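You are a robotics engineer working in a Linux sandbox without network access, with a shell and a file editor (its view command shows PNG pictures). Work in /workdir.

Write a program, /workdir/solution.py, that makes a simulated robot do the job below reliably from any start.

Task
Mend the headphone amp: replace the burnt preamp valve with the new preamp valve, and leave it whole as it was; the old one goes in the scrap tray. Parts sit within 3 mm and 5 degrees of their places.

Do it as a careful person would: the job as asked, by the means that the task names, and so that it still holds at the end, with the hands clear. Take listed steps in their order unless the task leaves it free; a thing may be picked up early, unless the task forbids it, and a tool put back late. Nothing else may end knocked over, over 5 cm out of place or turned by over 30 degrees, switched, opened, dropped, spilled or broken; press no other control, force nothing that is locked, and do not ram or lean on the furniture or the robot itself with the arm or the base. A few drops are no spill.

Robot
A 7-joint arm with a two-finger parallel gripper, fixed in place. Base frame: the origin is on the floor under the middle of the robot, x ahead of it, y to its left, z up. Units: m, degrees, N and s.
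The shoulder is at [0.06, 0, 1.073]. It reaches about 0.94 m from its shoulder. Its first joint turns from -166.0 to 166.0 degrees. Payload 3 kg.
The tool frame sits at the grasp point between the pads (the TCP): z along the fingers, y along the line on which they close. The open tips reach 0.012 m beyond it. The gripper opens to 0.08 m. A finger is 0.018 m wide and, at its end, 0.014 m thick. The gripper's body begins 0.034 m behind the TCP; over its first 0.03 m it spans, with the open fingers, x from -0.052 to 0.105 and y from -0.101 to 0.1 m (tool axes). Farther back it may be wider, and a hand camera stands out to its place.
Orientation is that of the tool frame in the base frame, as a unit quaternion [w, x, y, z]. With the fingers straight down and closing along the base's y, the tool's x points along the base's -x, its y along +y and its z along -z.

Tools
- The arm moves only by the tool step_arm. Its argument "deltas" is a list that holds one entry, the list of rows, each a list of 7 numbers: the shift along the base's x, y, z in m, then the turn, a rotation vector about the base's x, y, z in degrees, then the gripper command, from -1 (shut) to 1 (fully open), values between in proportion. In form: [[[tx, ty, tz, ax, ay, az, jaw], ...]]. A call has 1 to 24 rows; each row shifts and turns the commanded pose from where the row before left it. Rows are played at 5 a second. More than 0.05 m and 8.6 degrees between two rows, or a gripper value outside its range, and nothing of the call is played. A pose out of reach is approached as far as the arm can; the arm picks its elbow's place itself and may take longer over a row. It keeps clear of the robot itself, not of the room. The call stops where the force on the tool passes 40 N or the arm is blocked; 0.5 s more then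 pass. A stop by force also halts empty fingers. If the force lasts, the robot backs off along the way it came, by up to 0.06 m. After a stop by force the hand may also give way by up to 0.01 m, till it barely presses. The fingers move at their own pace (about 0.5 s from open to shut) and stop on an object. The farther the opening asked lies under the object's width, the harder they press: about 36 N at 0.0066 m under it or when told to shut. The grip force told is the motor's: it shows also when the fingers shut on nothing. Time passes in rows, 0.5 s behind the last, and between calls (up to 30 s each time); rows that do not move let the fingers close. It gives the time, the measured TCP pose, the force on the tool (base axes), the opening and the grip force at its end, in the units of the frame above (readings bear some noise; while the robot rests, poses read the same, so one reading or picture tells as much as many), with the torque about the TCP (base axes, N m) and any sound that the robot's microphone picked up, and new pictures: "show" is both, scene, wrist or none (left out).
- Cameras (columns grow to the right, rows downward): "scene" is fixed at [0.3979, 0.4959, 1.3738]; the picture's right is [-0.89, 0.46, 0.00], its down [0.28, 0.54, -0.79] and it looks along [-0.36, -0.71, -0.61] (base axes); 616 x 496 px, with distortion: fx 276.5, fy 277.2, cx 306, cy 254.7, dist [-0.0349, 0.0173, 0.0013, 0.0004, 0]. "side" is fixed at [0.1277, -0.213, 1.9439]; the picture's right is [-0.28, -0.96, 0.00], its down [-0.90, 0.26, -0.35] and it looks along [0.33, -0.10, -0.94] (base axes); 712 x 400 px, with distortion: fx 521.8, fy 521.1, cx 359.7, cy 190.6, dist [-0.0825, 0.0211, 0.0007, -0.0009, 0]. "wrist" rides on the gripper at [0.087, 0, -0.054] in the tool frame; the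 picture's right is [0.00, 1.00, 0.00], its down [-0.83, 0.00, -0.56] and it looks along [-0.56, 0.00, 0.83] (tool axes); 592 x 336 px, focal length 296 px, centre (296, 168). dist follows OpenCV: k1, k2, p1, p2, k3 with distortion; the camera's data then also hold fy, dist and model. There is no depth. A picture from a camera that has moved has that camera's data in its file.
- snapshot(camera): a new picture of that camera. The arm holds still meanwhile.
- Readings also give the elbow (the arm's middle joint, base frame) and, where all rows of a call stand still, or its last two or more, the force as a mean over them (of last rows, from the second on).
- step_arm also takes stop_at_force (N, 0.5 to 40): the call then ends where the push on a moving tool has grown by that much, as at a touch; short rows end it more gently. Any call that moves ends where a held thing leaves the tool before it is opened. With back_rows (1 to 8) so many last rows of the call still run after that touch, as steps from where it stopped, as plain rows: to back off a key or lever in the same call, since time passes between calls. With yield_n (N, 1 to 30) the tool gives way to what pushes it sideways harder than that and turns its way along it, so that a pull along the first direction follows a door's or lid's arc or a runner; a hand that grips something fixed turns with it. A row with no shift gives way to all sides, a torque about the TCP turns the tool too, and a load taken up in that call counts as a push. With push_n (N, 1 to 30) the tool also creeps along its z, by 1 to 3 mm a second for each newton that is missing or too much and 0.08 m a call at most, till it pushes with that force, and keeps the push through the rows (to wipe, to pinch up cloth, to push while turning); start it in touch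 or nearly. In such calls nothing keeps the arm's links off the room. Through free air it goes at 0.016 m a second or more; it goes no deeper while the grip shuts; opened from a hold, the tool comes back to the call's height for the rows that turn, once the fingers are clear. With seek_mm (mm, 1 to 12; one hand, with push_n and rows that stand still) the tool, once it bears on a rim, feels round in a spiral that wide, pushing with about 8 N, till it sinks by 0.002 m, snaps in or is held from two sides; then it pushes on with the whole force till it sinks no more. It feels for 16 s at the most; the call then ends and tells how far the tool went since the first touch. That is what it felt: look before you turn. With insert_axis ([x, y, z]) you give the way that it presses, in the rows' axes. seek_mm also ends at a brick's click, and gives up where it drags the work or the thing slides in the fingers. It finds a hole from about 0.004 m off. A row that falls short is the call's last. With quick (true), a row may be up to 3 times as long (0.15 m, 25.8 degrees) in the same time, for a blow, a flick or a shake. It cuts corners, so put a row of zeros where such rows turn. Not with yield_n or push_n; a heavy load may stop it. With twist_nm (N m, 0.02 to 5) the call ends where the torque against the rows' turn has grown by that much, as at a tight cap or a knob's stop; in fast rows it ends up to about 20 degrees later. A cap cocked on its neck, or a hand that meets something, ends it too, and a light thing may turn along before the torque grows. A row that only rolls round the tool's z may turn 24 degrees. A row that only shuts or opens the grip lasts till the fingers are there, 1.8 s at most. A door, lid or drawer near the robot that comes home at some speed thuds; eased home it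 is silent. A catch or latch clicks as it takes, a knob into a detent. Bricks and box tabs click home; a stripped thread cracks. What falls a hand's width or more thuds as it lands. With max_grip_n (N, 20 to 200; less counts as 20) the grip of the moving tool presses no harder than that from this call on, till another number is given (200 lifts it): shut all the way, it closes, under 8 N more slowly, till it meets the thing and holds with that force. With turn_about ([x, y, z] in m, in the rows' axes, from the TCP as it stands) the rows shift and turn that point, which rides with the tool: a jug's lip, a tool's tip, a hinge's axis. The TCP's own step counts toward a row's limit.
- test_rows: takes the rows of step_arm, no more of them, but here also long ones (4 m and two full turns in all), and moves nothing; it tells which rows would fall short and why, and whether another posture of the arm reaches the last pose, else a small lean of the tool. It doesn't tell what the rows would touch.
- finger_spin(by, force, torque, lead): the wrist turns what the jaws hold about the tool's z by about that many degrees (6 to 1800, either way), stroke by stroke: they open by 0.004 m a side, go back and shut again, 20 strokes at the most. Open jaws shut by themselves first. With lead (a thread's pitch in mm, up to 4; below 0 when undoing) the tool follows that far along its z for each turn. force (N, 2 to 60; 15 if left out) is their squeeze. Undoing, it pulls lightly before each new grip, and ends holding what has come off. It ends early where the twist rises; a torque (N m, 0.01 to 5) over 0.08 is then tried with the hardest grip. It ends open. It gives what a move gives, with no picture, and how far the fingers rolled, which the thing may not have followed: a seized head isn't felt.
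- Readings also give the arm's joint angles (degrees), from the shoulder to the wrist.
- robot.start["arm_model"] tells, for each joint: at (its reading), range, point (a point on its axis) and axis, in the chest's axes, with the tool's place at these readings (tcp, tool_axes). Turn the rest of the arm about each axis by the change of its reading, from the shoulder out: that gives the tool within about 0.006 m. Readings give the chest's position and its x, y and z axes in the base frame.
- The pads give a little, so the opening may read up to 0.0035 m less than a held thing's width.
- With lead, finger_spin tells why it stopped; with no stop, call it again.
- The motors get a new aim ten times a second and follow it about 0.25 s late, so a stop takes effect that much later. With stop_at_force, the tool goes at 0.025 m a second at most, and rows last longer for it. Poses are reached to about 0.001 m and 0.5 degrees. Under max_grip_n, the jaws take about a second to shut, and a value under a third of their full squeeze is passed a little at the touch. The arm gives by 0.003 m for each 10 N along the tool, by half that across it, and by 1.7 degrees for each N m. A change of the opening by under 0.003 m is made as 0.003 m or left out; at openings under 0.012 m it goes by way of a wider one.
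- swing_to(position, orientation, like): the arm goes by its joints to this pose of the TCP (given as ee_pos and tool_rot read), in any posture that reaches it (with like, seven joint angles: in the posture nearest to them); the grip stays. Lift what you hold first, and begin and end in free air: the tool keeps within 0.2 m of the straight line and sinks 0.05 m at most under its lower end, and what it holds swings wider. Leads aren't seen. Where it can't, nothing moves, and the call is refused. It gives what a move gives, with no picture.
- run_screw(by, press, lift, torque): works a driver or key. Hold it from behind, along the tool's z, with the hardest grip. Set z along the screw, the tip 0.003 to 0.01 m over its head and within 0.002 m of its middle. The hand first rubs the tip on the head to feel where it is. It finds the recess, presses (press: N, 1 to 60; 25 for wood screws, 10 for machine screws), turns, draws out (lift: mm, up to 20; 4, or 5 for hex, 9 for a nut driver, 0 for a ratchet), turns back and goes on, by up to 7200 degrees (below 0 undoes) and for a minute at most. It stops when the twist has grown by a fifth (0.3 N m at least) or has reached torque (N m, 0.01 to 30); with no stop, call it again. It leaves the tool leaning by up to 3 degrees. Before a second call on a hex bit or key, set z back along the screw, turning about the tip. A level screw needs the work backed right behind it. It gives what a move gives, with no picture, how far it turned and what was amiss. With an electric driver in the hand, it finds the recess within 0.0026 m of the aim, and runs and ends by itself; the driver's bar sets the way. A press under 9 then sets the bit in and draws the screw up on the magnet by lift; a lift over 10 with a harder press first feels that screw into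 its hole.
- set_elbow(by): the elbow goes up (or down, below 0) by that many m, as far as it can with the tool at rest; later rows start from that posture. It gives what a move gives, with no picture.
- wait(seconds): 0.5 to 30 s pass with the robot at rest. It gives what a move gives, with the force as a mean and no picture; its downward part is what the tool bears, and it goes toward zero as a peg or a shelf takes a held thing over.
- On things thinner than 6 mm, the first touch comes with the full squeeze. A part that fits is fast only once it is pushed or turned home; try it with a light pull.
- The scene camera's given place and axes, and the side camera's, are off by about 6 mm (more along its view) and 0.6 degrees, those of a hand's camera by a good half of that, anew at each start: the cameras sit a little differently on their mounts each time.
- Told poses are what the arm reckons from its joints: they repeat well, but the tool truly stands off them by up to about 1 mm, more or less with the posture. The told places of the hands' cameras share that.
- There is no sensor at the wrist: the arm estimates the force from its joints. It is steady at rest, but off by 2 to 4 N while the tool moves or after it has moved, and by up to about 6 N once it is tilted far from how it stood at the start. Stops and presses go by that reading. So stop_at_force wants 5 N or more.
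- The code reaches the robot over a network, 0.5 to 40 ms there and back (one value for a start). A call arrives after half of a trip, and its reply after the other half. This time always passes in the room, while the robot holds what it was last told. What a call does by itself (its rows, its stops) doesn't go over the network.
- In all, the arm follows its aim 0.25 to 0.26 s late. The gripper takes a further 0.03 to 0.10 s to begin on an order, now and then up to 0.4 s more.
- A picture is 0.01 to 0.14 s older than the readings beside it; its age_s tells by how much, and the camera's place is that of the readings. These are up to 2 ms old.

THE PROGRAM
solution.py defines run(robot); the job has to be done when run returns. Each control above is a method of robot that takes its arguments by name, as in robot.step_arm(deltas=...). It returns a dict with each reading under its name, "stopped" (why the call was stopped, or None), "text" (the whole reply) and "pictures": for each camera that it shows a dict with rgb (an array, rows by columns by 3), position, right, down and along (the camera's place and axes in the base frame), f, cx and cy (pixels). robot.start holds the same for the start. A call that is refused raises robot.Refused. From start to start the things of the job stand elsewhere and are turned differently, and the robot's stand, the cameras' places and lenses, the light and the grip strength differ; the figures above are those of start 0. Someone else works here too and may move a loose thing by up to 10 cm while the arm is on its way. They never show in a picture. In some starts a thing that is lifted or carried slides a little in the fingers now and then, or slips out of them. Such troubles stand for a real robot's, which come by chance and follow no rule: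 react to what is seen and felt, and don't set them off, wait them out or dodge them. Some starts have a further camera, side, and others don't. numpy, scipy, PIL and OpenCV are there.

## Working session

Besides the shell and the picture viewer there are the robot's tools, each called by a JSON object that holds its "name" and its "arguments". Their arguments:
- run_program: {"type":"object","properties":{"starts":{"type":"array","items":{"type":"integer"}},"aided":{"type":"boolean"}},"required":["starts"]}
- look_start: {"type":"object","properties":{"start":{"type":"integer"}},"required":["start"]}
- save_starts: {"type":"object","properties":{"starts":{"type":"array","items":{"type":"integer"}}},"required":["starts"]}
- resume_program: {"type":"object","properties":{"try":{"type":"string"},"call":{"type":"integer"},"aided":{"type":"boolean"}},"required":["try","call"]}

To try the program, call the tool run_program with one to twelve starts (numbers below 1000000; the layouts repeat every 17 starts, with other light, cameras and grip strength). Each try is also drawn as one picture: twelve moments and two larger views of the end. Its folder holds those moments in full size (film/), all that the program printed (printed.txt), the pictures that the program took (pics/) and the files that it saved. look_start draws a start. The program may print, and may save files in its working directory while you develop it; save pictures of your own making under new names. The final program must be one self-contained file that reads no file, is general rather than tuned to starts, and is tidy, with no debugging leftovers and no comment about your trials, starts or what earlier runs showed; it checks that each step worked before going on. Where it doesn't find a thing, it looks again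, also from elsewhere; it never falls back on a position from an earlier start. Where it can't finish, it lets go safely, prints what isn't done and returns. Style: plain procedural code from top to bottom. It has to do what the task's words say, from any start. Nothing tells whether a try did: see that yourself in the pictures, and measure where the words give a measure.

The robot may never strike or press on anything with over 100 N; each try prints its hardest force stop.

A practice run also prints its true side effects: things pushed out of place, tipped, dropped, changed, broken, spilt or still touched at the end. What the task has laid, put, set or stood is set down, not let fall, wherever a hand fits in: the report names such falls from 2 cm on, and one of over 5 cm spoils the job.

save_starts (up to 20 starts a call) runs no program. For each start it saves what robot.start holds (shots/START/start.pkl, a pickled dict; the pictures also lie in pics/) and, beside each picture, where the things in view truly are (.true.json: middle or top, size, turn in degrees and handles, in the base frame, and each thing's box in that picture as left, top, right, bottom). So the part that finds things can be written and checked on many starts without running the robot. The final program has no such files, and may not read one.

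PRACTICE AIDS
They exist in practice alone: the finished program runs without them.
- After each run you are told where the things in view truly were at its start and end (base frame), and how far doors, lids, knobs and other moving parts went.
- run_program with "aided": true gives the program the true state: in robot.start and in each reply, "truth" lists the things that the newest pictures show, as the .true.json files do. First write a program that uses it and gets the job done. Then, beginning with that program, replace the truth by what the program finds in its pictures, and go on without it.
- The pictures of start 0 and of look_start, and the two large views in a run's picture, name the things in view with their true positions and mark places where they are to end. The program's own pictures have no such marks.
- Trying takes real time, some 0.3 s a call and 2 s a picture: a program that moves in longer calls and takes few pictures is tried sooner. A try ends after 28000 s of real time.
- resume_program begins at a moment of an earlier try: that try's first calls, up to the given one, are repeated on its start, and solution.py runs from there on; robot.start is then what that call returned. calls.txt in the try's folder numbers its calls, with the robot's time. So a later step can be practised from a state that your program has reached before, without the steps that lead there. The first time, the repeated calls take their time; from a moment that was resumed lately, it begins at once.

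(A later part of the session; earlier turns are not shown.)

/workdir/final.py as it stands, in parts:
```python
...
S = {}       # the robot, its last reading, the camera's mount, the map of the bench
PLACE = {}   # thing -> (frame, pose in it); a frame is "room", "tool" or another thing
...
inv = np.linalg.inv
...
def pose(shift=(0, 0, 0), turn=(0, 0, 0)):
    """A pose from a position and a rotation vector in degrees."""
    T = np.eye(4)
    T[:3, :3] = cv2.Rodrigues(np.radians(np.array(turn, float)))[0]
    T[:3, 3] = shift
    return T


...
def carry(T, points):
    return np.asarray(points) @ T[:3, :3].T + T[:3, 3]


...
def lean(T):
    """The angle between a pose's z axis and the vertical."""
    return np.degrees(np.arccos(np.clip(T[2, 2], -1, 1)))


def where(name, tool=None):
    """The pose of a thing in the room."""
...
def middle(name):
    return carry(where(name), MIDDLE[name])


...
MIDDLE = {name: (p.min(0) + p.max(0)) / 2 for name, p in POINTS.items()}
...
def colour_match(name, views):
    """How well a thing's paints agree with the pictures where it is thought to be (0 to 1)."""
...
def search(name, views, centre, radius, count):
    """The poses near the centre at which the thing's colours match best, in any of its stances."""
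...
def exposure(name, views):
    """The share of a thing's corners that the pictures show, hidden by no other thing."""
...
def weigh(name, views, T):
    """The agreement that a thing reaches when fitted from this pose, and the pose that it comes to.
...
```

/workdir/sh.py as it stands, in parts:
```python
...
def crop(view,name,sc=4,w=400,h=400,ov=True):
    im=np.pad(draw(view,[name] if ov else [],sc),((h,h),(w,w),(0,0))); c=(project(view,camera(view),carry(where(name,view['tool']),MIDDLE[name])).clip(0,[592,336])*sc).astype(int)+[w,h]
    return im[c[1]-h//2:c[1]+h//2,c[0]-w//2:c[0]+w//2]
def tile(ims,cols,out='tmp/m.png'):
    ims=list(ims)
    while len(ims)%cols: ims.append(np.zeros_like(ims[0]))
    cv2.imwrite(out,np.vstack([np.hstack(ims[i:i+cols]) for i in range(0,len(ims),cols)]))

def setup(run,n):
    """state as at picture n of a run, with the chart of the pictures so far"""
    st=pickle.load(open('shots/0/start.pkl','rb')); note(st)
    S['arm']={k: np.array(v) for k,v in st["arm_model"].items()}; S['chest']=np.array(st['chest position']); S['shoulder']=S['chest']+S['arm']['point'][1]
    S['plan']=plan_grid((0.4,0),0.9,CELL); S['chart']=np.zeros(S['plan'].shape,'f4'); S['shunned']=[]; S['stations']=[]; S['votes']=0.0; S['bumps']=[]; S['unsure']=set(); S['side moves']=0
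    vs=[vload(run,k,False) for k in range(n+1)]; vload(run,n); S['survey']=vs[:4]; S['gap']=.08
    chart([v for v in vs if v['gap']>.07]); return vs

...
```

```bash
cd /workdir; grep -n "DROP" -A 40 runs/032_start33/log.txt | grep -v "^.*File\|\^\^\|~~" | cut -c1-200 | head -50; echo; grep -n "DROP old" -A 30 runs/033_start33/log.txt | sed 's/np.float64//g' | cut -c1-220
```

```text
56:[ 211.2 c102] DROP guard at [ -0.  56. 178.] inland 0.093 height 0.122
57-[ 211.2 c102] TROUBLE the valve guard slipped out of the fingers | tcp [783.2 108.  969.1] F [0.6, 0.5, 1.0] gap 0 gf 0.0 J [ 9 39  0 77  1 64 29]
58-[ 211.2 c102] locate guard
59-[ 226.2 c112]   agree guard [24, 25, 26] 0.05 col 0.17 moved [-2.  -2.4 -1.1] [-2.3  3.3  2. ] err [ -61.2 -172.9  148.7] lean 3.8/90
60-[ 226.2 c112]   agree guard [24, 25, 26] 0.06 col 0.16 moved [-2.   3.2  6.2] [-1.1 -0.6 -1.3] err [ -63.3 -169.7  154.9] lean 4.3/90
61-[ 226.2 c112]   agree guard [24, 25, 26] 0.07 col 0.19 moved [-2.9 -2.3  9.1] [-2.1 -1.1  0.4] err [ -64.1 -175.1  157.8] lean 4.3/90
62-[ 226.2 c112]   agree guard [24, 25, 26] 0.07 col 0.18 moved [-1.8  1.4  6.6] [-0.9 -1.4 -0.7] err [ -63.  -171.5  155.3] lean 12.2/90
63-[ 226.2 c112]   agree guard [24, 25, 26] 0.06 col 0.18 moved [ 2.6 -0.8  2.6] [-0.4 -0.9 -0.5] err [ -60.4 -172.3  157.9] lean 3.3/90
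64-[ 226.2 c112]   agree guard [24, 25, 26] 0.05 col 0.17 moved [-0.2 -3.1  0.7] [-3.4 -0.   1.7] err [ -63.2 -174.5  156. ] lean 12.5/90
65-[ 226.2 c112]   agree guard [24, 25, 26] 0.07 col 0.17 moved [-1.8  4.1 -1.1] [-0.  -2.1 -1.3] err [ -65.  -170.5  155. ] lean 11.9/90
66-[ 226.2 c112]   agree guard [24, 25, 26] 0.04 col 0.08 moved [ 0.2  4.9 13.4] [-1.6 -2.4 -1. ] err [ -89.2 -244.8   91. ] lean 2.9/90
67-[ 226.2 c112]   recognise guard [24, 25, 26] [(np.float64(0.68), 843, 280, 768), (np.float64(0.47), 844, 280, 769), (np.float64(0.46), 844, 280, 769), (np.float64(0.46), 844, 280, 769)]
68-[ 226.2 c112]   agree guard [24, 25, 26] 0.20 col 0.45 moved [-3.2 -0.9  6.4] [ 1.1  0.1 -3. ] err [-1.8 -0.3  6.6] lean 90.8/90
69-[ 226.2 c112]   agree guard [24, 25, 26] 0.21 col 0.44 moved [3.3 1.5 6.6] [3.3 4.4 3.8] err [4.7 2.  6.7] lean 91.0/90
70-[ 226.2 c112]   agree guard [24, 25, 26] 0.68 col 0.54 moved [-0.   0.  -1.2] [ -0. -10.  -0.] err [ 1.5  0.6 -1. ] lean 89.8/90
71-[ 226.2 c112]   agree guard [24, 25, 26] 0.68 col 0.54 moved [ 0.  -0.  -1.2] [ 0. 10.  0.] err [ 1.5  0.6 -1. ] lean 89.8/90
72-[ 226.2 c112]   agree guard [24, 25, 26] 0.68 col 0.54 moved [ 0.  -0.  -1.2] [-10.  -0.   0.] err [ 1.5  0.6 -1. ] lean 89.8/90
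73-[ 226.2 c112]   agree guard [24, 25, 26] 0.68 col 0.54 moved [-0.   0.  -1.2] [10.  0. -0.] err [ 1.5  0.6 -1. ] lean 89.8/90
74-[ 253.5 c123]   agree guard [27, 28, 29] 0.65 col 0.53 moved [-1.1  0.  -0.5] [ 0.  -0.1 -0.3] err [ 0.4  0.6 -0.3] lean 89.8/90
75-[ 253.5 c123]   agree guard [27, 28, 29] 0.25 col 0.46 moved [2.2 0.4 1.5] [ 1.3  1.2 -4.7] err [2.6 1.1 1.7] lean 91.0/90
76-[ 253.5 c123]   agree guard [27, 28, 29] 0.22 col 0.45 moved [-4.5  1.4 12. ] [2.3 4.5 4.5] err [-4.1  2.  12.2] lean 90.1/90
77-[ 253.5 c123]   agree guard [27, 28, 29] 0.65 col 0.53 moved [ 0.   0.  -0.5] [ -0. -10.  -0.] err [ 0.4  0.6 -0.3] lean 89.8/90
78-[ 253.5 c123]   agree guard [27, 28, 29] 0.65 col 0.53 moved [-0.  -0.  -0.5] [ 0. 10.  0.] err [ 0.4  0.6 -0.3] lean 89.8/90
79-[ 253.5 c123]   agree guard [27, 28, 29] 0.65 col 0.53 moved [ 0.  -0.  -0.5] [-10.  -0.   0.] err [ 0.4  0.6 -0.3] lean 89.8/90
80-[ 253.5 c123]   agree guard [27, 28, 29] 0.64 col 0.53 moved [ 0.   0.1 -0.7] [ 9.9 -0.1 -0.1] err [ 0.4  0.7 -0.5] lean 89.7/90
81-[ 253.5 c123]   found guard room [842.4 279.6 768.2] lean 89.8 yaw -16.5
82-[ 253.5 c123]   plan guard aside inf 17.9s
83-[ 253.5 c123]   plan guard lying inf 1.1s
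84-[ 253.5 c123] TROUBLE the hand has no room to take the valve guard | tcp [ 761.4  309.5 1002.1] F [1.1, 2.2, 2.2] gap 0.0799 gf 0.1 J [23 51  0 51  3 82 42]
85-[ 253.5 c123] locate guard
86-[ 288.7 c135]   agree guard [30, 31, 32] 0.67 col 0.57 moved [-0.  -0.1 -0.8] [-0. -0.  0.] err [ 0.3  0.5 -0.5] lean 89.8/90
87-[ 288.7 c135]   agree guard [30, 31, 32] 0.21 col 0.46 moved [ 6.5  1.  -7.7] [ 1.3 -0.3 -3.5] err [ 6.9  1.5 -7.4] lean 91.1/90
88-[ 288.7 c135]   agree guard [30, 31, 32] 0.24 col 0.48 moved [-1.6  1.   9.7] [2.5 5.3 5.7] err [-1.3  1.5 10. ] lean 90.0/90
89-[ 288.7 c135]   agree guard [30, 31, 32] 0.67 col 0.56 moved [-0.  -0.  -0.8] [  0. -10.   0.] err [ 0.3  0.5 -0.5] lean 89.8/90
90-[ 288.7 c135]   agree guard [30, 31, 32] 0.67 col 0.57 moved [ 0.   0.  -0.8] [-0. 10. -0.] err [ 0.3  0.5 -0.5] lean 89.8/90
91-[ 288.7 c135]   agree guard [30, 31, 32] 0.67 col 0.57 moved [ 0.   0.  -0.8] [-10.  -0.   0.] err [ 0.3  0.5 -0.5] lean 89.8/90
92-[ 288.7 c135]   agree guard [30, 31, 32] 0.67 col 0.56 moved [ 0.   0.1 -0.9] [ 9.9 -0.  -0.1] err [ 0.4  0.5 -0.6] lean 89.7/90
93-[ 288.7 c135]   found guard room [842.3 279.5 768.3] lean 89.8 yaw -16.5
94-[ 288.7 c135]   plan guard aside inf 18.8s
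95-[ 288.7 c135]   plan guard lying inf 1.3s
96-[ 288.7 c135] TROUBLE the hand has no room to take the valve guard | tcp [ 798.6  203.7 1002.5] F [2.0, 0.9, 0.9] gap 0.0799 gf 0.1 J [ 16  51   1  50  -4  82 -43]

99:[ 313.6 c170] DROP old at [ -0. -43. 114.] inland 0.043 height 0.086
100-[ 313.6 c170] TROUBLE the burnt valve slipped out of the fingers | tcp [727.7 -36.8 871.9] F [1.4, 0.6, -0.5] gap 0 gf 0.1 J [ -2  34  -2 100   1  46  46]
101-[ 313.6 c170] locate shield
102-[ 333.1 c182]   agree shield [40, 41, 42] 0.49 col 0.29 moved [-0.   0.2 -0. ] [-0.  0. -0.] err [0.7 1.2 0. ] lean 0.1/0
103-[ 333.1 c182]   agree shield [40, 41, 42] 0.49 col 0.29 moved [ 0. -0. -0.] [-0.  0.  0.] err [0.8 1.2 0. ] lean 0.1/0
104-[ 333.1 c182]   agree shield [40, 41, 42] 0.49 col 0.29 moved [ 0. -0. -0.] [-0. -0. -0.] err [0.7 1.2 0. ] lean 0.1/0
105-[ 333.1 c182]   agree shield [40, 41, 42] 0.49 col 0.29 moved [-0.  -0.  -0.1] [ -0. -10.  -0.] err [0.7 1.2 0. ] lean 0.1/0
106-[ 333.1 c182]   agree shield [40, 41, 42] 0.49 col 0.29 moved [ 0.   0.  -0.1] [ 0. 10. -0.] err [0.7 1.2 0. ] lean 0.1/0
107-[ 333.1 c182]   agree shield [40, 41, 42] 0.49 col 0.29 moved [-0.   0.  -0.1] [-10.   0.  -0.] err [0.7 1.2 0. ] lean 0.1/0
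108-[ 333.1 c182]   agree shield [40, 41, 42] 0.49 col 0.29 moved [-0.  -0.  -0.1] [10.  0. -0.] err [0.7 1.2 0. ] lean 0.1/0
109-[ 333.1 c182]   found shield room [722.7 -49.8 773.1] lean 0.1 yaw 100.0
110-[ 333.1 c182] locate old
111-[ 350.4 c194]   agree old [43, 44, 45] 0.10 col 0.16 moved [ 0.1  2.9 -5.4] [-1.  14.9 -0. ] err [-14.5 -36.9  30.2] lean 14.6/0
112-[ 350.4 c194]   agree old [43, 44, 45] 0.10 col 0.16 moved [ 0.1  1.8 -4.9] [ 1.4  4.6 -0. ] err [-14.2 -35.   25.2] lean 18.9/0
113-[ 350.4 c194]   agree old [43, 44, 45] 0.10 col 0.16 moved [-0.4 -0.2  0.1] [-4.3 -1.4  0. ] err [-14.6 -35.2  25.4] lean 17.7/0
114-[ 350.4 c194]   agree old [43, 44, 45] 0.08 col 0.15 moved [ 0.4  0.6 -2.6] [-8.2 -0.9  0. ] err [-13.4 -34.1  22.5] lean 29.6/0
115-[ 350.4 c194]   agree old [43, 44, 45] 0.10 col 0.17 moved [ 0.6 -0.5  0. ] [-1.1  7.4 -0. ] err [-13.7 -35.4  25.2] lean 16.5/0
116-[ 350.4 c194]   agree old [43, 44, 45] 0.11 col 0.14 moved [-4.1 -1.  -6.7] [2.8 4.8 0. ] err [-18.1 -36.5  18.4] lean 25.9/0
117-[ 350.4 c194]   agree old [43, 44, 45] 0.09 col 0.15 moved [4.1 0.8 6.8] [-2.8 -0.7  0. ] err [-14.  -35.3  25.2] lean 22.9/0
118-[ 350.4 c194]   agree old [43, 44, 45] 0.09 col 0.13 moved [-2.9 -3.4 12.9] [-2.5  1.   0. ] err [ 6.5 23.5 14.1] lean 2.7/0
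119-[ 350.4 c194]   recognise old [43, 44, 45] [((0.17), 717, 28, 824), ((0.16), 717, 29, 824), ((0.16), 717, 28, 824), ((0.15), 717, 29, 825)]
120-[ 350.4 c194]   agree old [43, 44, 45] 0.16 col 0.18 moved [-0.1 -0.   0.3] [-1.4 -1.6 -0. ] err [-26.1  25.4   6.4] lean 3.0/0
121-[ 350.4 c194]   agree old [43, 44, 45] 0.16 col 0.18 moved [-0.3  0.2  0.1] [0.4 0.2 0. ] err [-26.3  25.6   6.3] lean 2.3/0
122-[ 350.4 c194]   agree old [43, 44, 45] 0.15 col 0.18 moved [ 0.2 -0.1 -0.4] [ 0.7 -8.1 -0. ] err [-25.7  25.3   5.8] lean 2.1/0
123-[ 350.4 c194]   agree old [43, 44, 45] 0.15 col 0.21 moved [1.2 3.6 5.4] [ 6.9 -1.2  0. ] err [-25.2  28.7  11.5] lean 15.3/0
124-[ 350.4 c194]   agree old [43, 44, 45] 0.16 col 0.22 moved [-0.6  5.2  1.3] [ 3.6 -1.5  0. ] err [-26.7  30.    7.4] lean 15.3/0
125-[ 350.4 c194]   agree old [43, 44, 45] 0.10 col 0.12 moved [ 0.6 -6.1  0.4] [-9.  -2.1 -0. ] err [-25.4  20.    6.5] lean 17.9/0
126-[ 368.1 c205]   agree old [46, 47, 48] 0.14 col 0.14 moved [ 5.8 -4.6  7.4] [-12.2  -5.1  -0. ] err [-20.3  21.3  13.5] lean 12.7/0
127-[ 368.1 c205]   agree old [46, 47, 48] 0.12 col 0.13 moved [ 2.3 -2.3 -5. ] [-1.9 -2.8  0. ] err [-18.3  19.    8.5] lean 16.0/0
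128-[ 368.1 c205]   agree old [46, 47, 48] 0.11 col 0.12 moved [ 2.  -2.3  0. ] [ -6.4 -10.    0. ] err [-18.7  19.3  13.4] lean 23.3/0
129-[ 368.1 c205]   agree old [46, 47, 48] 0.13 col 0.13 moved [ 1.6 -2.9 -6.9] [ -1.1 -10.6   0. ] err [-18.7  18.5   6.6] lean 13.9/0
```

```bash
cd /workdir; export OMP_NUM_THREADS=1; cat > tmp/o33.py <<'EOF'
exec(open('sh.py').read())
run='runs/033_start33'; vs=setup(run,45); views=vs[43:46]; S['survey']=vs[:5]
print({k:(v[0],(middle(k)*1000).round()) for k,v in PLACE.items()})
T=pose((.743,.003,.790)); s,T=weigh('old',views,T); print(s,T[:3,3],lean(T),colour_match('old',views),exposure('old',views))
tile([crop(v,'old',4,500,500,ov) for ov in (0,1) for v in views],3)
PLACE['old']=('room',pose((.7277,-.0368,.826)))
for P in search('old',views,middle('old'),.25,5):
    s,Q=weigh('old',views,P); print(np.rint(carry(inv(where('amp')),carry(P,MIDDLE['old']))*1000),round(lean(P)),f'{s:.2f}')
EOF
python tmp/o33.py
```

```text
{'amp': ('room', array([760.,  49., 806.])), 'tray': ('room', array([585., 493., 752.])), 'board': ('room', array([650., 382., 749.])), 'new': ('room', array([689., 399., 759.])), 'old': ('room', array([728., -37., 853.])), 'shield': ('room', array([723., -50., 773.])), 'guard': ('room', array([736., 250., 796.]))}
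0.45026959032600644 [0.74 0.   0.79] 0.18662107448785806 0.2717528126605566 1.0
[  16. -105.   30.] 0 0.03
[-31. -80.  30.] 0 0.05
[-11. -41.  30.] 0 0.00
[-63. -44.  30.] 0 0.19
[-27. -76.  78.] 0 0.00
[-120.  -15.   78.] 0 0.02
[-33. -17.  78.] 0 0.17
[-76.  -4.  78.] 0 0.10
[ 4. 11. 78.] 0 0.05
[ 90. -45.  12.] 90 0.00
[ 92. -44.  12.] 90 0.00
[111. -37.  12.] 90 0.06
[110. -35.  12.] 90 0.00
[ 92. -44.  12.] 90 0.00
[   9. -129.   60.] 90 0.00
[   3. -121.   60.] 90 0.00
[   2. -124.   60.] 90 0.00
[-17. -54.  60.] 90 0.13
[  6. -50.  60.] 90 0.07
```

View /workdir/tmp/m.png

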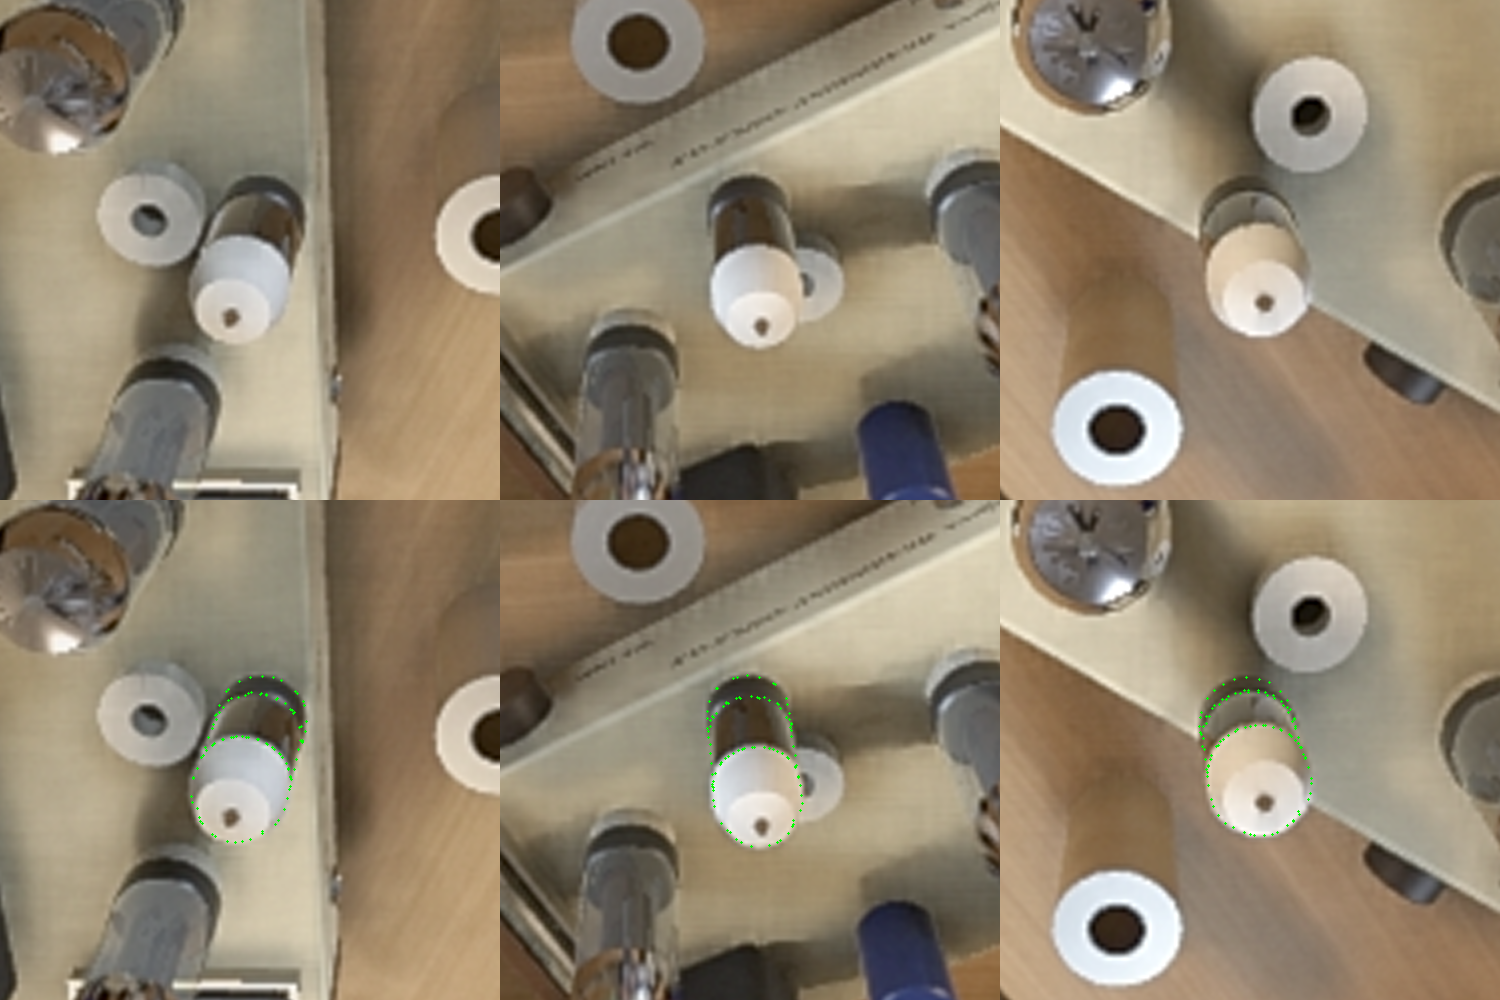

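```bash
cd /workdir && wc -l src/*.py && cat build.sh && cat src/e_job.py
```

```text
  253 src/a_models.py
  410 src/b_vision.py
  295 src/c_arm.py
  190 src/d_look.py
  484 src/e_job.py
 1632 total
#!/bin/sh
cd /workdir; cat src/a_models.py src/b_vision.py src/c_arm.py src/d_look.py src/e_job.py > final.py
if [ "$1" = final ]; then cp final.py solution.py; else cat final.py dev.py > solution.py; fi
python -m py_compile solution.py && wc -l final.py


# ---------------------------------------------------------------- planning a move

PLAY = 0.008  # how much wider than a thing the fingers open
# The height at which a round part is held, and its radius.
GRIP = dict(shield=(0.061, 0.0156), old=(0.046, 0.0105), new=(0.046, 0.0105))


def hold(height, tilt=0, back=0):
    """The tool's pose in a thing's frame: at this height, leaning and set back from its axis."""
    return pose((-back, 0, height), (0, 180 - tilt, 0))


def slanted_hold(name, tilt, down):
    """A hold on a round part that keeps the hand off the bench whether the part lies or stands."""
    top, radius = GRIP[name]
    return hold(top - down, tilt, 0.0175 - radius)


def width(name, grasp):
    if name == "guard":
        return 0.0432 if abs(grasp[0, 1]) > 0.5 else 0.0116
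    across, length = (0.0312, 0.066) if name == "shield" else (0.021, 0.06)
    return length if abs(grasp[2, 1]) > 0.5 else across


def grasps(name, place):
    """Ways to hold a thing, the easiest first, each with a cost.

    From the top, or slanted to stand it up; just to lay it down, also across or by its ends.
    """
    if name == "guard":
        return ([(0, yawed(a) @ hold(0.107)) for a in (0, 180)]
                + [(3 + abs(tilt - 45) / 45, yawed(a) @ hold(0.107, tilt))
                   for tilt in (45, 60, 0, 90, 105) for a in (90, 270)])
    top, radius = GRIP[name]
    ways = [(0, yawed(a) @ hold(top)) for a in range(0, 360, 30 if name == "shield" else 360)]
    ways += [(2 + 50 * down, slanted_hold(name, tilt, down))
             for tilt in (40, 45, 50) for down in (0.004, 0.011)]
    if place not in ("lying", "tray"):
        return sorted(ways, key=first)
    for tilt, height, shallow, turn in itertools.product(
            (65, 90, 115, 135), np.arange(0.007, top + 0.008, 0.0035), (0, 0.002, 0.004), (0, 180)):
        slant, along = abs(tilt - 90), abs(height - top / 2 - 0.005)
        back = max(0, 0.0145 + slant / 8000 - radius) + shallow
        if slant < 30 or height < 0.015:
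            ways.append((2 + slant / 20 + 5000 * along ** 2 + 700 * shallow,
                         hold(height, tilt, back) @ yawed(turn)))
    for aside, shallow, turn in itertools.product((0, -0.004, 0.004), (0, 0.002), (90, 270)):
        across = hold(0.033 if name == "shield" else 0.03, 90, 0.004 + shallow)
        ways.append((6 + 200 * abs(aside) + 700 * shallow, across @ pose((0, aside, 0)) @ yawed(turn)))
    return sorted(ways, key=first)


def spun(name):
    """The poses of a round thing that differ only by a spin, the first with its y axis level."""
    T = where(name)
    if name == "guard" or (name == "shield" and lean(T) < 30):
        return [T]
    level = heading(-T[2, :2]) if lean(T) > 30 else 0
    return [T @ yawed(level + a) for a in range(0, 360, 15)]


def work_centre():
    return np.mean([middle("amp"), middle("board")], axis=0)


def putting_costs(name, goals, grasp):
    """For each goal that the hand has room for: a cost, the wrist's angle and the goal.

    The hand had best lean toward the work.
    """
    costs = []
    for goal in goals:
        tool = goal @ grasp
        cost = awkwardness(tool, width(name, grasp) + PLAY, name)
        if np.isfinite(cost):
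            outward = -tool[:2, 2] @ unit((goal[:3, 3] - work_centre())[:2])
            costs.append((cost + outward, wrist_angle(tool), goal))
    return costs


def first_with_room(name, choices, grasp):
    """The putting costs for the first of several sets of goals that the hand has room for."""
    return next(filter(None, (putting_costs(name, goals, grasp) for goals in choices)), [])


def best_goal(costs, tool):
    """The cost of, and the goal at, the easiest putting down for a hand that comes from this pose."""
    wrist = wrist_angle(tool)
    return min(((cost + abs(angle - wrist) / 150, goal) for cost, angle, goal in costs),
               key=first, default=(np.inf, None))


def plan(name, place):
    """The cost, the thing's pose and the grasp of the best way to take it for this place."""
    best, choices = (np.inf, None, None), goals_for(name, place)
    for cost, grasp in grasps(name, place):
        if cost + 2 > best[0]:
            break
        opening = width(name, grasp) + PLAY
        picks = [(cost + awkwardness(T @ grasp, opening, name), T) for T in spun(name)]
        picks = [pick for pick in picks if pick[0] < best[0]]
        costs = first_with_room(name, choices, grasp) if picks else []
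        for pick, T in picks:
            best = min(best, (pick + best_goal(costs, T @ grasp)[0], T, grasp), key=first)
    return best


def over_socket(T):
    return np.linalg.norm((T - where("amp"))[:2, 3]) < 0.03


def porches(T):
    """A pose over the socket, drawn out level to just beyond the amp's front, and beyond its back."""
    return [pose(where("amp")[:3, :3] @ (0, y, 0)) @ T for y in (-0.085, 0.14)]


def safest_porch(T, far_end):
    """The porch for the way between the tool's pose over the socket and another pose.

    Only the covers are lifted high enough to pass over the amp's back.
    """
    front, back = porches(T)
    if held() not in COVERS or np.isinf(awkwardness(back, S["gap"])):
        return front
    hazards = hazard()
    return min(front, back, key=lambda porch: toll(T[:3, 3], porch[None, :3, 3], hazards)[0]
               + detour(porch[:3, 3], far_end[:3, 3], hazards)[0])


def free_spots(name):
    """Places on the bare bench with room around them, those near the thing and the work first."""
    def apart(point):
        return np.linalg.norm(S["plan"] - point[:2], axis=2)

    free = S["bare"] & (relief(set(PLACE) - {name}) == 0)
    for spot in S["shunned"] + [porches(where("amp"))[0][:3, 3]]:
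        free &= apart(spot) > 0.02
    room = cv2.distanceTransform(np.uint8(free), cv2.DIST_L2, 5) * CELL
    merit = (np.minimum(room, 0.14 if name == "guard" else 0.1) - 2 * beside_work(S["plan"])
             - 0.7 * np.abs(apart(S["shoulder"]) - 0.57).clip(0.11) - 0.12 * apart(middle(name)))
    merit[room < np.ptp(POINTS[name], axis=0).max() / 2 + 0.015] = -np.inf
    while merit.max() > -0.4:
        spot = S["plan"][np.unravel_index(merit.argmax(), merit.shape)]
        merit[apart(spot) < 0.04] = -np.inf
        yield pose((*spot, 0))


def goals_for(name, place):
    """Sets of poses in which a thing may be put at a place; on the bench, one set per free spot."""
    turns = [yawed(a) for a in range(0, 360, 15)]
    if place == "amp":
        return [[where("amp") @ HOMES[name][0][1] @ T for T in (turns if name == "new" else turns[:1])]]
    if place == "board":
        return [[where("board") @ HOLDER @ T for T in turns]]
    if place == "tray":
        stances = [resting(name, (0, tilt, 0), 0.004) for tilt in (40, 90)]
        return [[where("tray") @ T @ stance for T in turns for stance in stances]]
    side = 90 * np.sign(where(name)[2, 1])
    if name == "guard":
        lying, slanted = (side, 0, 0), yawed(-side) @ hold(0.107, 45)
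    else:
        lying, slanted = (0, 90, 0), slanted_hold(name, 40, 0.011)
    stance = resting(name, (0, 0, 0) if place == "aside" else lying)
    needs = [(grasps(name, place)[0][1], 3)] if place == "aside" else []
    if place == "lying" or lean(where(name)) > 30:
        needs.append((slanted, 7))
    choices = []
    for spot in free_spots(name):
        goals = [spot @ T @ stance for T in turns]
        for grasp, limit in needs:
            costs = putting_costs(name, goals, grasp)
            least = min(map(first, costs), default=limit)
            goals = [goal for cost, _, goal in costs
                     if least < limit and (place == "aside" or cost < least + 1)]
        choices += [goals] if goals else []
        if len(choices) == 4:
            break
    return choices


def slides(name):
    """Level shifts that take a thing past the others to the bare bench, the roomiest first."""
    others = [(n, where(n)) for n in PLACE if n != name]
    points, found = wires([(name, where(name))]), []
    for bearing, length in itertools.product(range(0, 360, 15), (0.06, 0.1)):
        shift = carry(yawed(bearing), (length, 0, 0))
        rooms = [distance_to(others, points + share * shift, 0.1) for share in np.linspace(0, 1, 9)]
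        if min(rooms) > min(rooms[0], 0.004) - 0.002 and S["bare"][cells(points + shift)].all():
            found.append((length / 3 - rooms[-1], shift))
    return [shift for _, shift in sorted(found, key=first)]


def pinches(name):
    """Poses and openings of the hand that straddle a round thing at any angle, the easiest first."""
    axis, found = where(name)[:3, 2], []
    for along, yaw, tilt in itertools.product((-0.014, -0.007, 0, 0.007, 0.014), range(0, 360, 8),
                                              range(-40, 31, 10)):
        tool = pose(middle(name) + along * axis) @ yawed(yaw) @ hold(0, tilt)
        sunk = TABLE + over_bench(name) - wires(hand_at(tool, 0.08))[:, 2].min()
        tool = raised(tool, max(sunk + 0.0025, 0))
        skew = abs(tool[:3, 1] @ axis)
        opening = min(0.08, 0.012 + 2 * GRIP[name][1] + 0.07 * skew)
        cost = awkwardness(tool, opening) + 2 * skew + 60 * abs(along)
        if np.isfinite(cost):
            found.append((cost, tool, opening))
    return sorted(found, key=first)


def plan_slide(name):
    """The hand's pose, opening and last pose for sliding a round thing out of a tight spot."""
    if name in ROUND and PLACE[name][0] == "room":
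        for (_, tool, opening), shift in itertools.product(pinches(name)[:10], slides(name)):
            end = pose(shift - over_bench(name) * UP) @ tool
            if (np.isfinite(awkwardness(end, opening, name))
                    and np.isfinite(awkwardness(pose(shift / 2) @ tool, opening, name))):
                return tool, opening, end
    doubt(name)
    raise Trouble(f"the hand has no room to take the {TITLE[name]}")


# ---------------------------------------------------------------- taking and putting

def line_up(tool):
    """Bring the tool exactly to a pose that it is close to."""
    for _ in range(2):
        if not close(S["tool"], tool, 0.0003, 0.3):
            glide(tool)


def feel_down(tool, step):
    """Lower the tool toward a pose; a touch counts once it comes again at the same height."""
    for _ in range(4):
        before = S["tool"][2, 3]
        stopped = glide(tool, step=step, stop_at_force=7)
        check_hold()
        if not stopped or before - S["tool"][2, 3] < 0.002 or (S["tool"] - tool)[2, 3] < 0.004:
            break
        step = min(step, 0.003)
    return (S["tool"] - tool)[2, 3] < 0.004


def reach_for(name, tool):
    """Lower the empty hand gently; a pose at which it meets something is avoided from then on."""
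    if not feel_down(tool, 0.01):
        S["bumps"].append(tool)
        doubt(name)
        raise Trouble(f"the hand met something on the way to the {TITLE[name]}")


def take(name, T, grasp):
    """Grip a thing, which is at pose T, and lift it."""
    frame = PLACE[name][0]
    PLACE[name] = (frame, inv(where(frame)) @ T)
    rise = carry(T, POINTS[name])[:, 2].max() + 0.04 - (T @ grasp)[2, 3]
    while not room_around(hand_at(raised(T @ grasp, rise), 0.08), name, 0.004):
        rise += 0.01
    S["width"] = width(name, grasp)
    travel(raised(T @ grasp, max(rise, SLOW_BELOW - (T @ grasp)[2, 3])))
    reach_for(name, raised(T @ grasp, rise))
    still_there(frame if frame in ("amp", "board") else name, photograph())
    tool = where(name) @ grasp
    set_jaws(S["width"] + PLAY)
    line_up(raised(tool, rise))
    reach_for(name, tool)
    set_jaws(0)
    if abs(S["gap"] - S["width"] + 0.001) > 0.0035:
        doubt(name)
        set_jaws(max(S["gap"], S["width"]) + PLAY)
        raise Trouble(f"the fingers did not close on the {TITLE[name]}")
    in_hand = inv(S["tool"]) @ where(name)
    in_hand[1, 3] -= carry(in_hand, (0, 0, grasp[2, 3]))[1]
    PLACE[name] = ("tool", in_hand)
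    lift = HEADROOM[name] if over_socket(where(name)) else 0.02
    stopped = glide(raised(S["tool"], lift), step=0.01, stop_at_force=25)
    check_hold()
    if stopped:
        let_go(name)
        raise Trouble(f"the {TITLE[name]} does not come free")


def slide_clear(name):
    """Pinch a thing that can't be taken properly where it lies, and slide it into the open."""
    tool, opening, end = plan_slide(name)
    travel(raised(tool, SLOW_BELOW - tool[2, 3]))
    set_jaws(opening)
    reach_for(name, tool)
    set_jaws(0)
    if S["gap"] > 0.005:
        glide(raised(end, (tool - end)[2, 3] + 0.002), step=0.005, stop_at_force=12)
        feel_down(raised(S["tool"], (end - S["tool"])[2, 3]), 0.005)
        PLACE[name] = ("room", S["tool"] @ inv(tool) @ where(name))
    doubt(name)
    set_jaws(opening)
    glide(raised(S["tool"], 0.04), step=0.01)


def let_go(name):
    PLACE[name] = ("room", where(name))
    S["unsure"].add(name)
    set_jaws(S["width"] + PLAY)
    glide(raised(S["tool"], 0.04), step=0.01)


def push_home(tool, force):
    """Push the held part straight down into its seat; if it bears on the rim, feel for the hole."""
    for attempt in range(3):
        short = (S["tool"] - tool)[2, 3]
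        if short > 0.012 or (short < 0.0015 and (attempt or force < 10)):
            break
        if attempt == 1 and short > 0.0055:
            play(still(5), push_n=9, seek_mm=4, insert_axis=[0, 0, -1])
        glide(raised(S["tool"], -short - force / 1100), step=0.002, stop_at_force=force + 3 * attempt)
        check_hold()


def lower(name, place, tool):
    """Lower the held thing to its place, pushing it home in a seat; tells whether it got there."""
    if feel_down(raised(tool, 0.012), 0.01):
        glide(raised(tool, -0.002), step=0.002, stop_at_force=6)
        check_hold()
    if place in ("amp", "board"):
        push_home(tool, 22 if (name, place) == ("new", "amp") else 8)
    return (S["tool"] - tool)[2, 3] < (0.004 if place in ("amp", "board") else 0.01)


def put(name, place):
    """Carry the held thing to a place, set it down and let go."""
    frame = place if place in FIXTURES else "room"
    costs = first_with_room(name, goals_for(name, place), inv(PLACE[name][1]))
    cost, goal = best_goal(costs, S["tool"])
    if np.isinf(cost):
        S["bound for"] = "aside" if place == "amp" and name in COVERS else "lying"
        raise Trouble(f"the hand has no room to put the {TITLE[name]} down")
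    goal = inv(where(frame)) @ goal

    def tool():
        return where(frame) @ goal @ inv(PLACE[name][1])

    def look():
        view = photograph()
        check_hold()
        check_in_fingers(name, view)
        if frame != "room":
            still_there(frame, view)

    rise = HEADROOM[name] if place == "amp" else 0.035
    if place != "amp" and over_socket(where(name)):
        ferry(safest_porch(S["tool"], tool()), over_deck=True)
    if place == "amp" and np.linalg.norm((tool() - S["tool"])[:2, 3]) > 0.02:
        ferry(safest_porch(raised(tool(), rise), S["tool"]))
        look()
    ferry(raised(tool(), rise), over_deck=place == "amp")
    for _ in range(2):
        look()
        line_up(raised(tool(), max(rise, (S["tool"] - tool())[2, 3])))
        if lower(name, place, tool()):
            let_go(name)
            if place == "aside" and lean(S["tool"]) > 165:
                S["unsure"].remove(name)
            return
        glide(raised(S["tool"], rise), step=0.01)
    if frame == "room":
        S["shunned"].append(goal[:2, 3])
    else:
        S["unsure"].add(frame)
        S["bound for"] = "aside" if name in COVERS else "lying"
    raise Trouble(f"the {TITLE[name]} does not go down into place")


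def ways_toward(name, place):
    """A move, then moves that ease it: to a free spot first, or a loose neighbour out of the way."""
    yield name, place
    if name in COVERS and place == "amp":
        yield name, "aside"
    if name in ROUND or lean(where(name)) > 30:
        S["shunned"] += [middle(name)] * (S["side moves"] > 0)
        yield name, "lying"
    for cover in COVERS:
        near = distance_to([(cover, where(cover))], middle(name)[None], 1) < 0.13
        if near and cover != name and PLACE[cover][0] == "room" and S["side moves"] < 3:
            S["shunned"].append(middle(cover))
            doubt(name)
            yield cover, "aside"


def choose_way(name, place):
    """The best plan, with its thing and place, for this move or for a side move that eases it.

    The more side moves have just been made, the more awkward the direct move may be.
    """
    plans = []
    for way in ways_toward(name, place):
        plans.append((*plan(*way), way))
        if plans[-1][0] < 13 + 10 * S["side moves"]:
            break
    cost, T, grasp, way = min(plans, key=first)
    S["side moves"] = 0 if way == (name, place) else S["side moves"] + 1
    return cost, T, grasp, way


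def move(name, place):
    """Take a thing to a place, or do what brings that nearer."""
    if not held():
        cost, T, grasp, (name, S["bound for"]) = choose_way(name, place)
        if np.isinf(cost):
            return slide_clear(name)
        take(name, T, grasp)
    put(name, S["bound for"])


# ---------------------------------------------------------------- the job

ENDS = (("old", "tray"), ("new", "amp"), ("shield", "amp"), ("guard", "amp"))


def undone():
    return [(name, place) for name, place in ENDS if PLACE[name][0] != place]


def next_move():
    """The next thing to move and its place, from where everything is now."""
    if held():
        return held(), S["bound for"]
    name, place = undone()[0]
    for cover in COVERS:
        if cover == name:
            break
        if lean(where(cover)) > 10 or where(cover)[2, 3] > TABLE + 0.004:
            name, place = cover, "aside"
            break
    if lean(where("new")) > 30 and (PLACE["guard"][0] == "amp" or name in VALVES):
        return "new", "board"
    return name, "aside" if place == "amp" and lean(where(name)) > 30 else place


def withdraw():
    """Set down whatever is still held, and take the hand up."""
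    name = held()
    if name:
        try:
            put(name, "aside" if name in COVERS else "lying")
        except (Trouble, S["robot"].Refused):
            if held():
                glide(raised(S["tool"], -over_bench(name)), step=0.005, stop_at_force=6)
                let_go(name)
    glide(at_cruise(S["tool"]))


def run(robot):
    start = note(robot.start)
    arm = {key: np.array(value) for key, value in start["arm_model"].items()}
    chest = np.array(start["chest position"])
    bench = plan_grid((0.4, 0), 0.9, CELL)
    S.update(robot=robot, arm=arm, chest=chest, shoulder=chest + arm["point"][1], mount=MOUNT,
             jaw=1.0, plan=bench, chart=np.zeros(bench.shape, np.float32),
             unsure={*FIXTURES, "new"}, shunned=[], bumps=[], stations=[])
    S["side moves"] = 0
    PLACE.update({name: ("room", np.eye(4)) for name in (*FIXTURES, "new")})
    PLACE.update({name: HOMES[name][0] for name in ("old", "shield", "guard")})
    setbacks = 0  # in a row
    for _ in range(40):
        try:
            if "survey" not in S:
                survey()
            for name in (*FIXTURES, "guard", "shield", "old", "new"):
                if name in S["unsure"] and (not held() or name == S["bound for"]):
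                    locate(name)
            if not undone():
                break
            move(*next_move())
            setbacks = 0
        except (Trouble, robot.Refused) as trouble:
            print(f"Setback: {trouble}.")
            setbacks += 1
            if setbacks > 7:
                break
    withdraw()
    for name, place in undone():
        print(f"Not done: the {TITLE[name]} is not in its place at the {TITLE[place]}.")
    if not undone():
        print("The amp is mended.")
```

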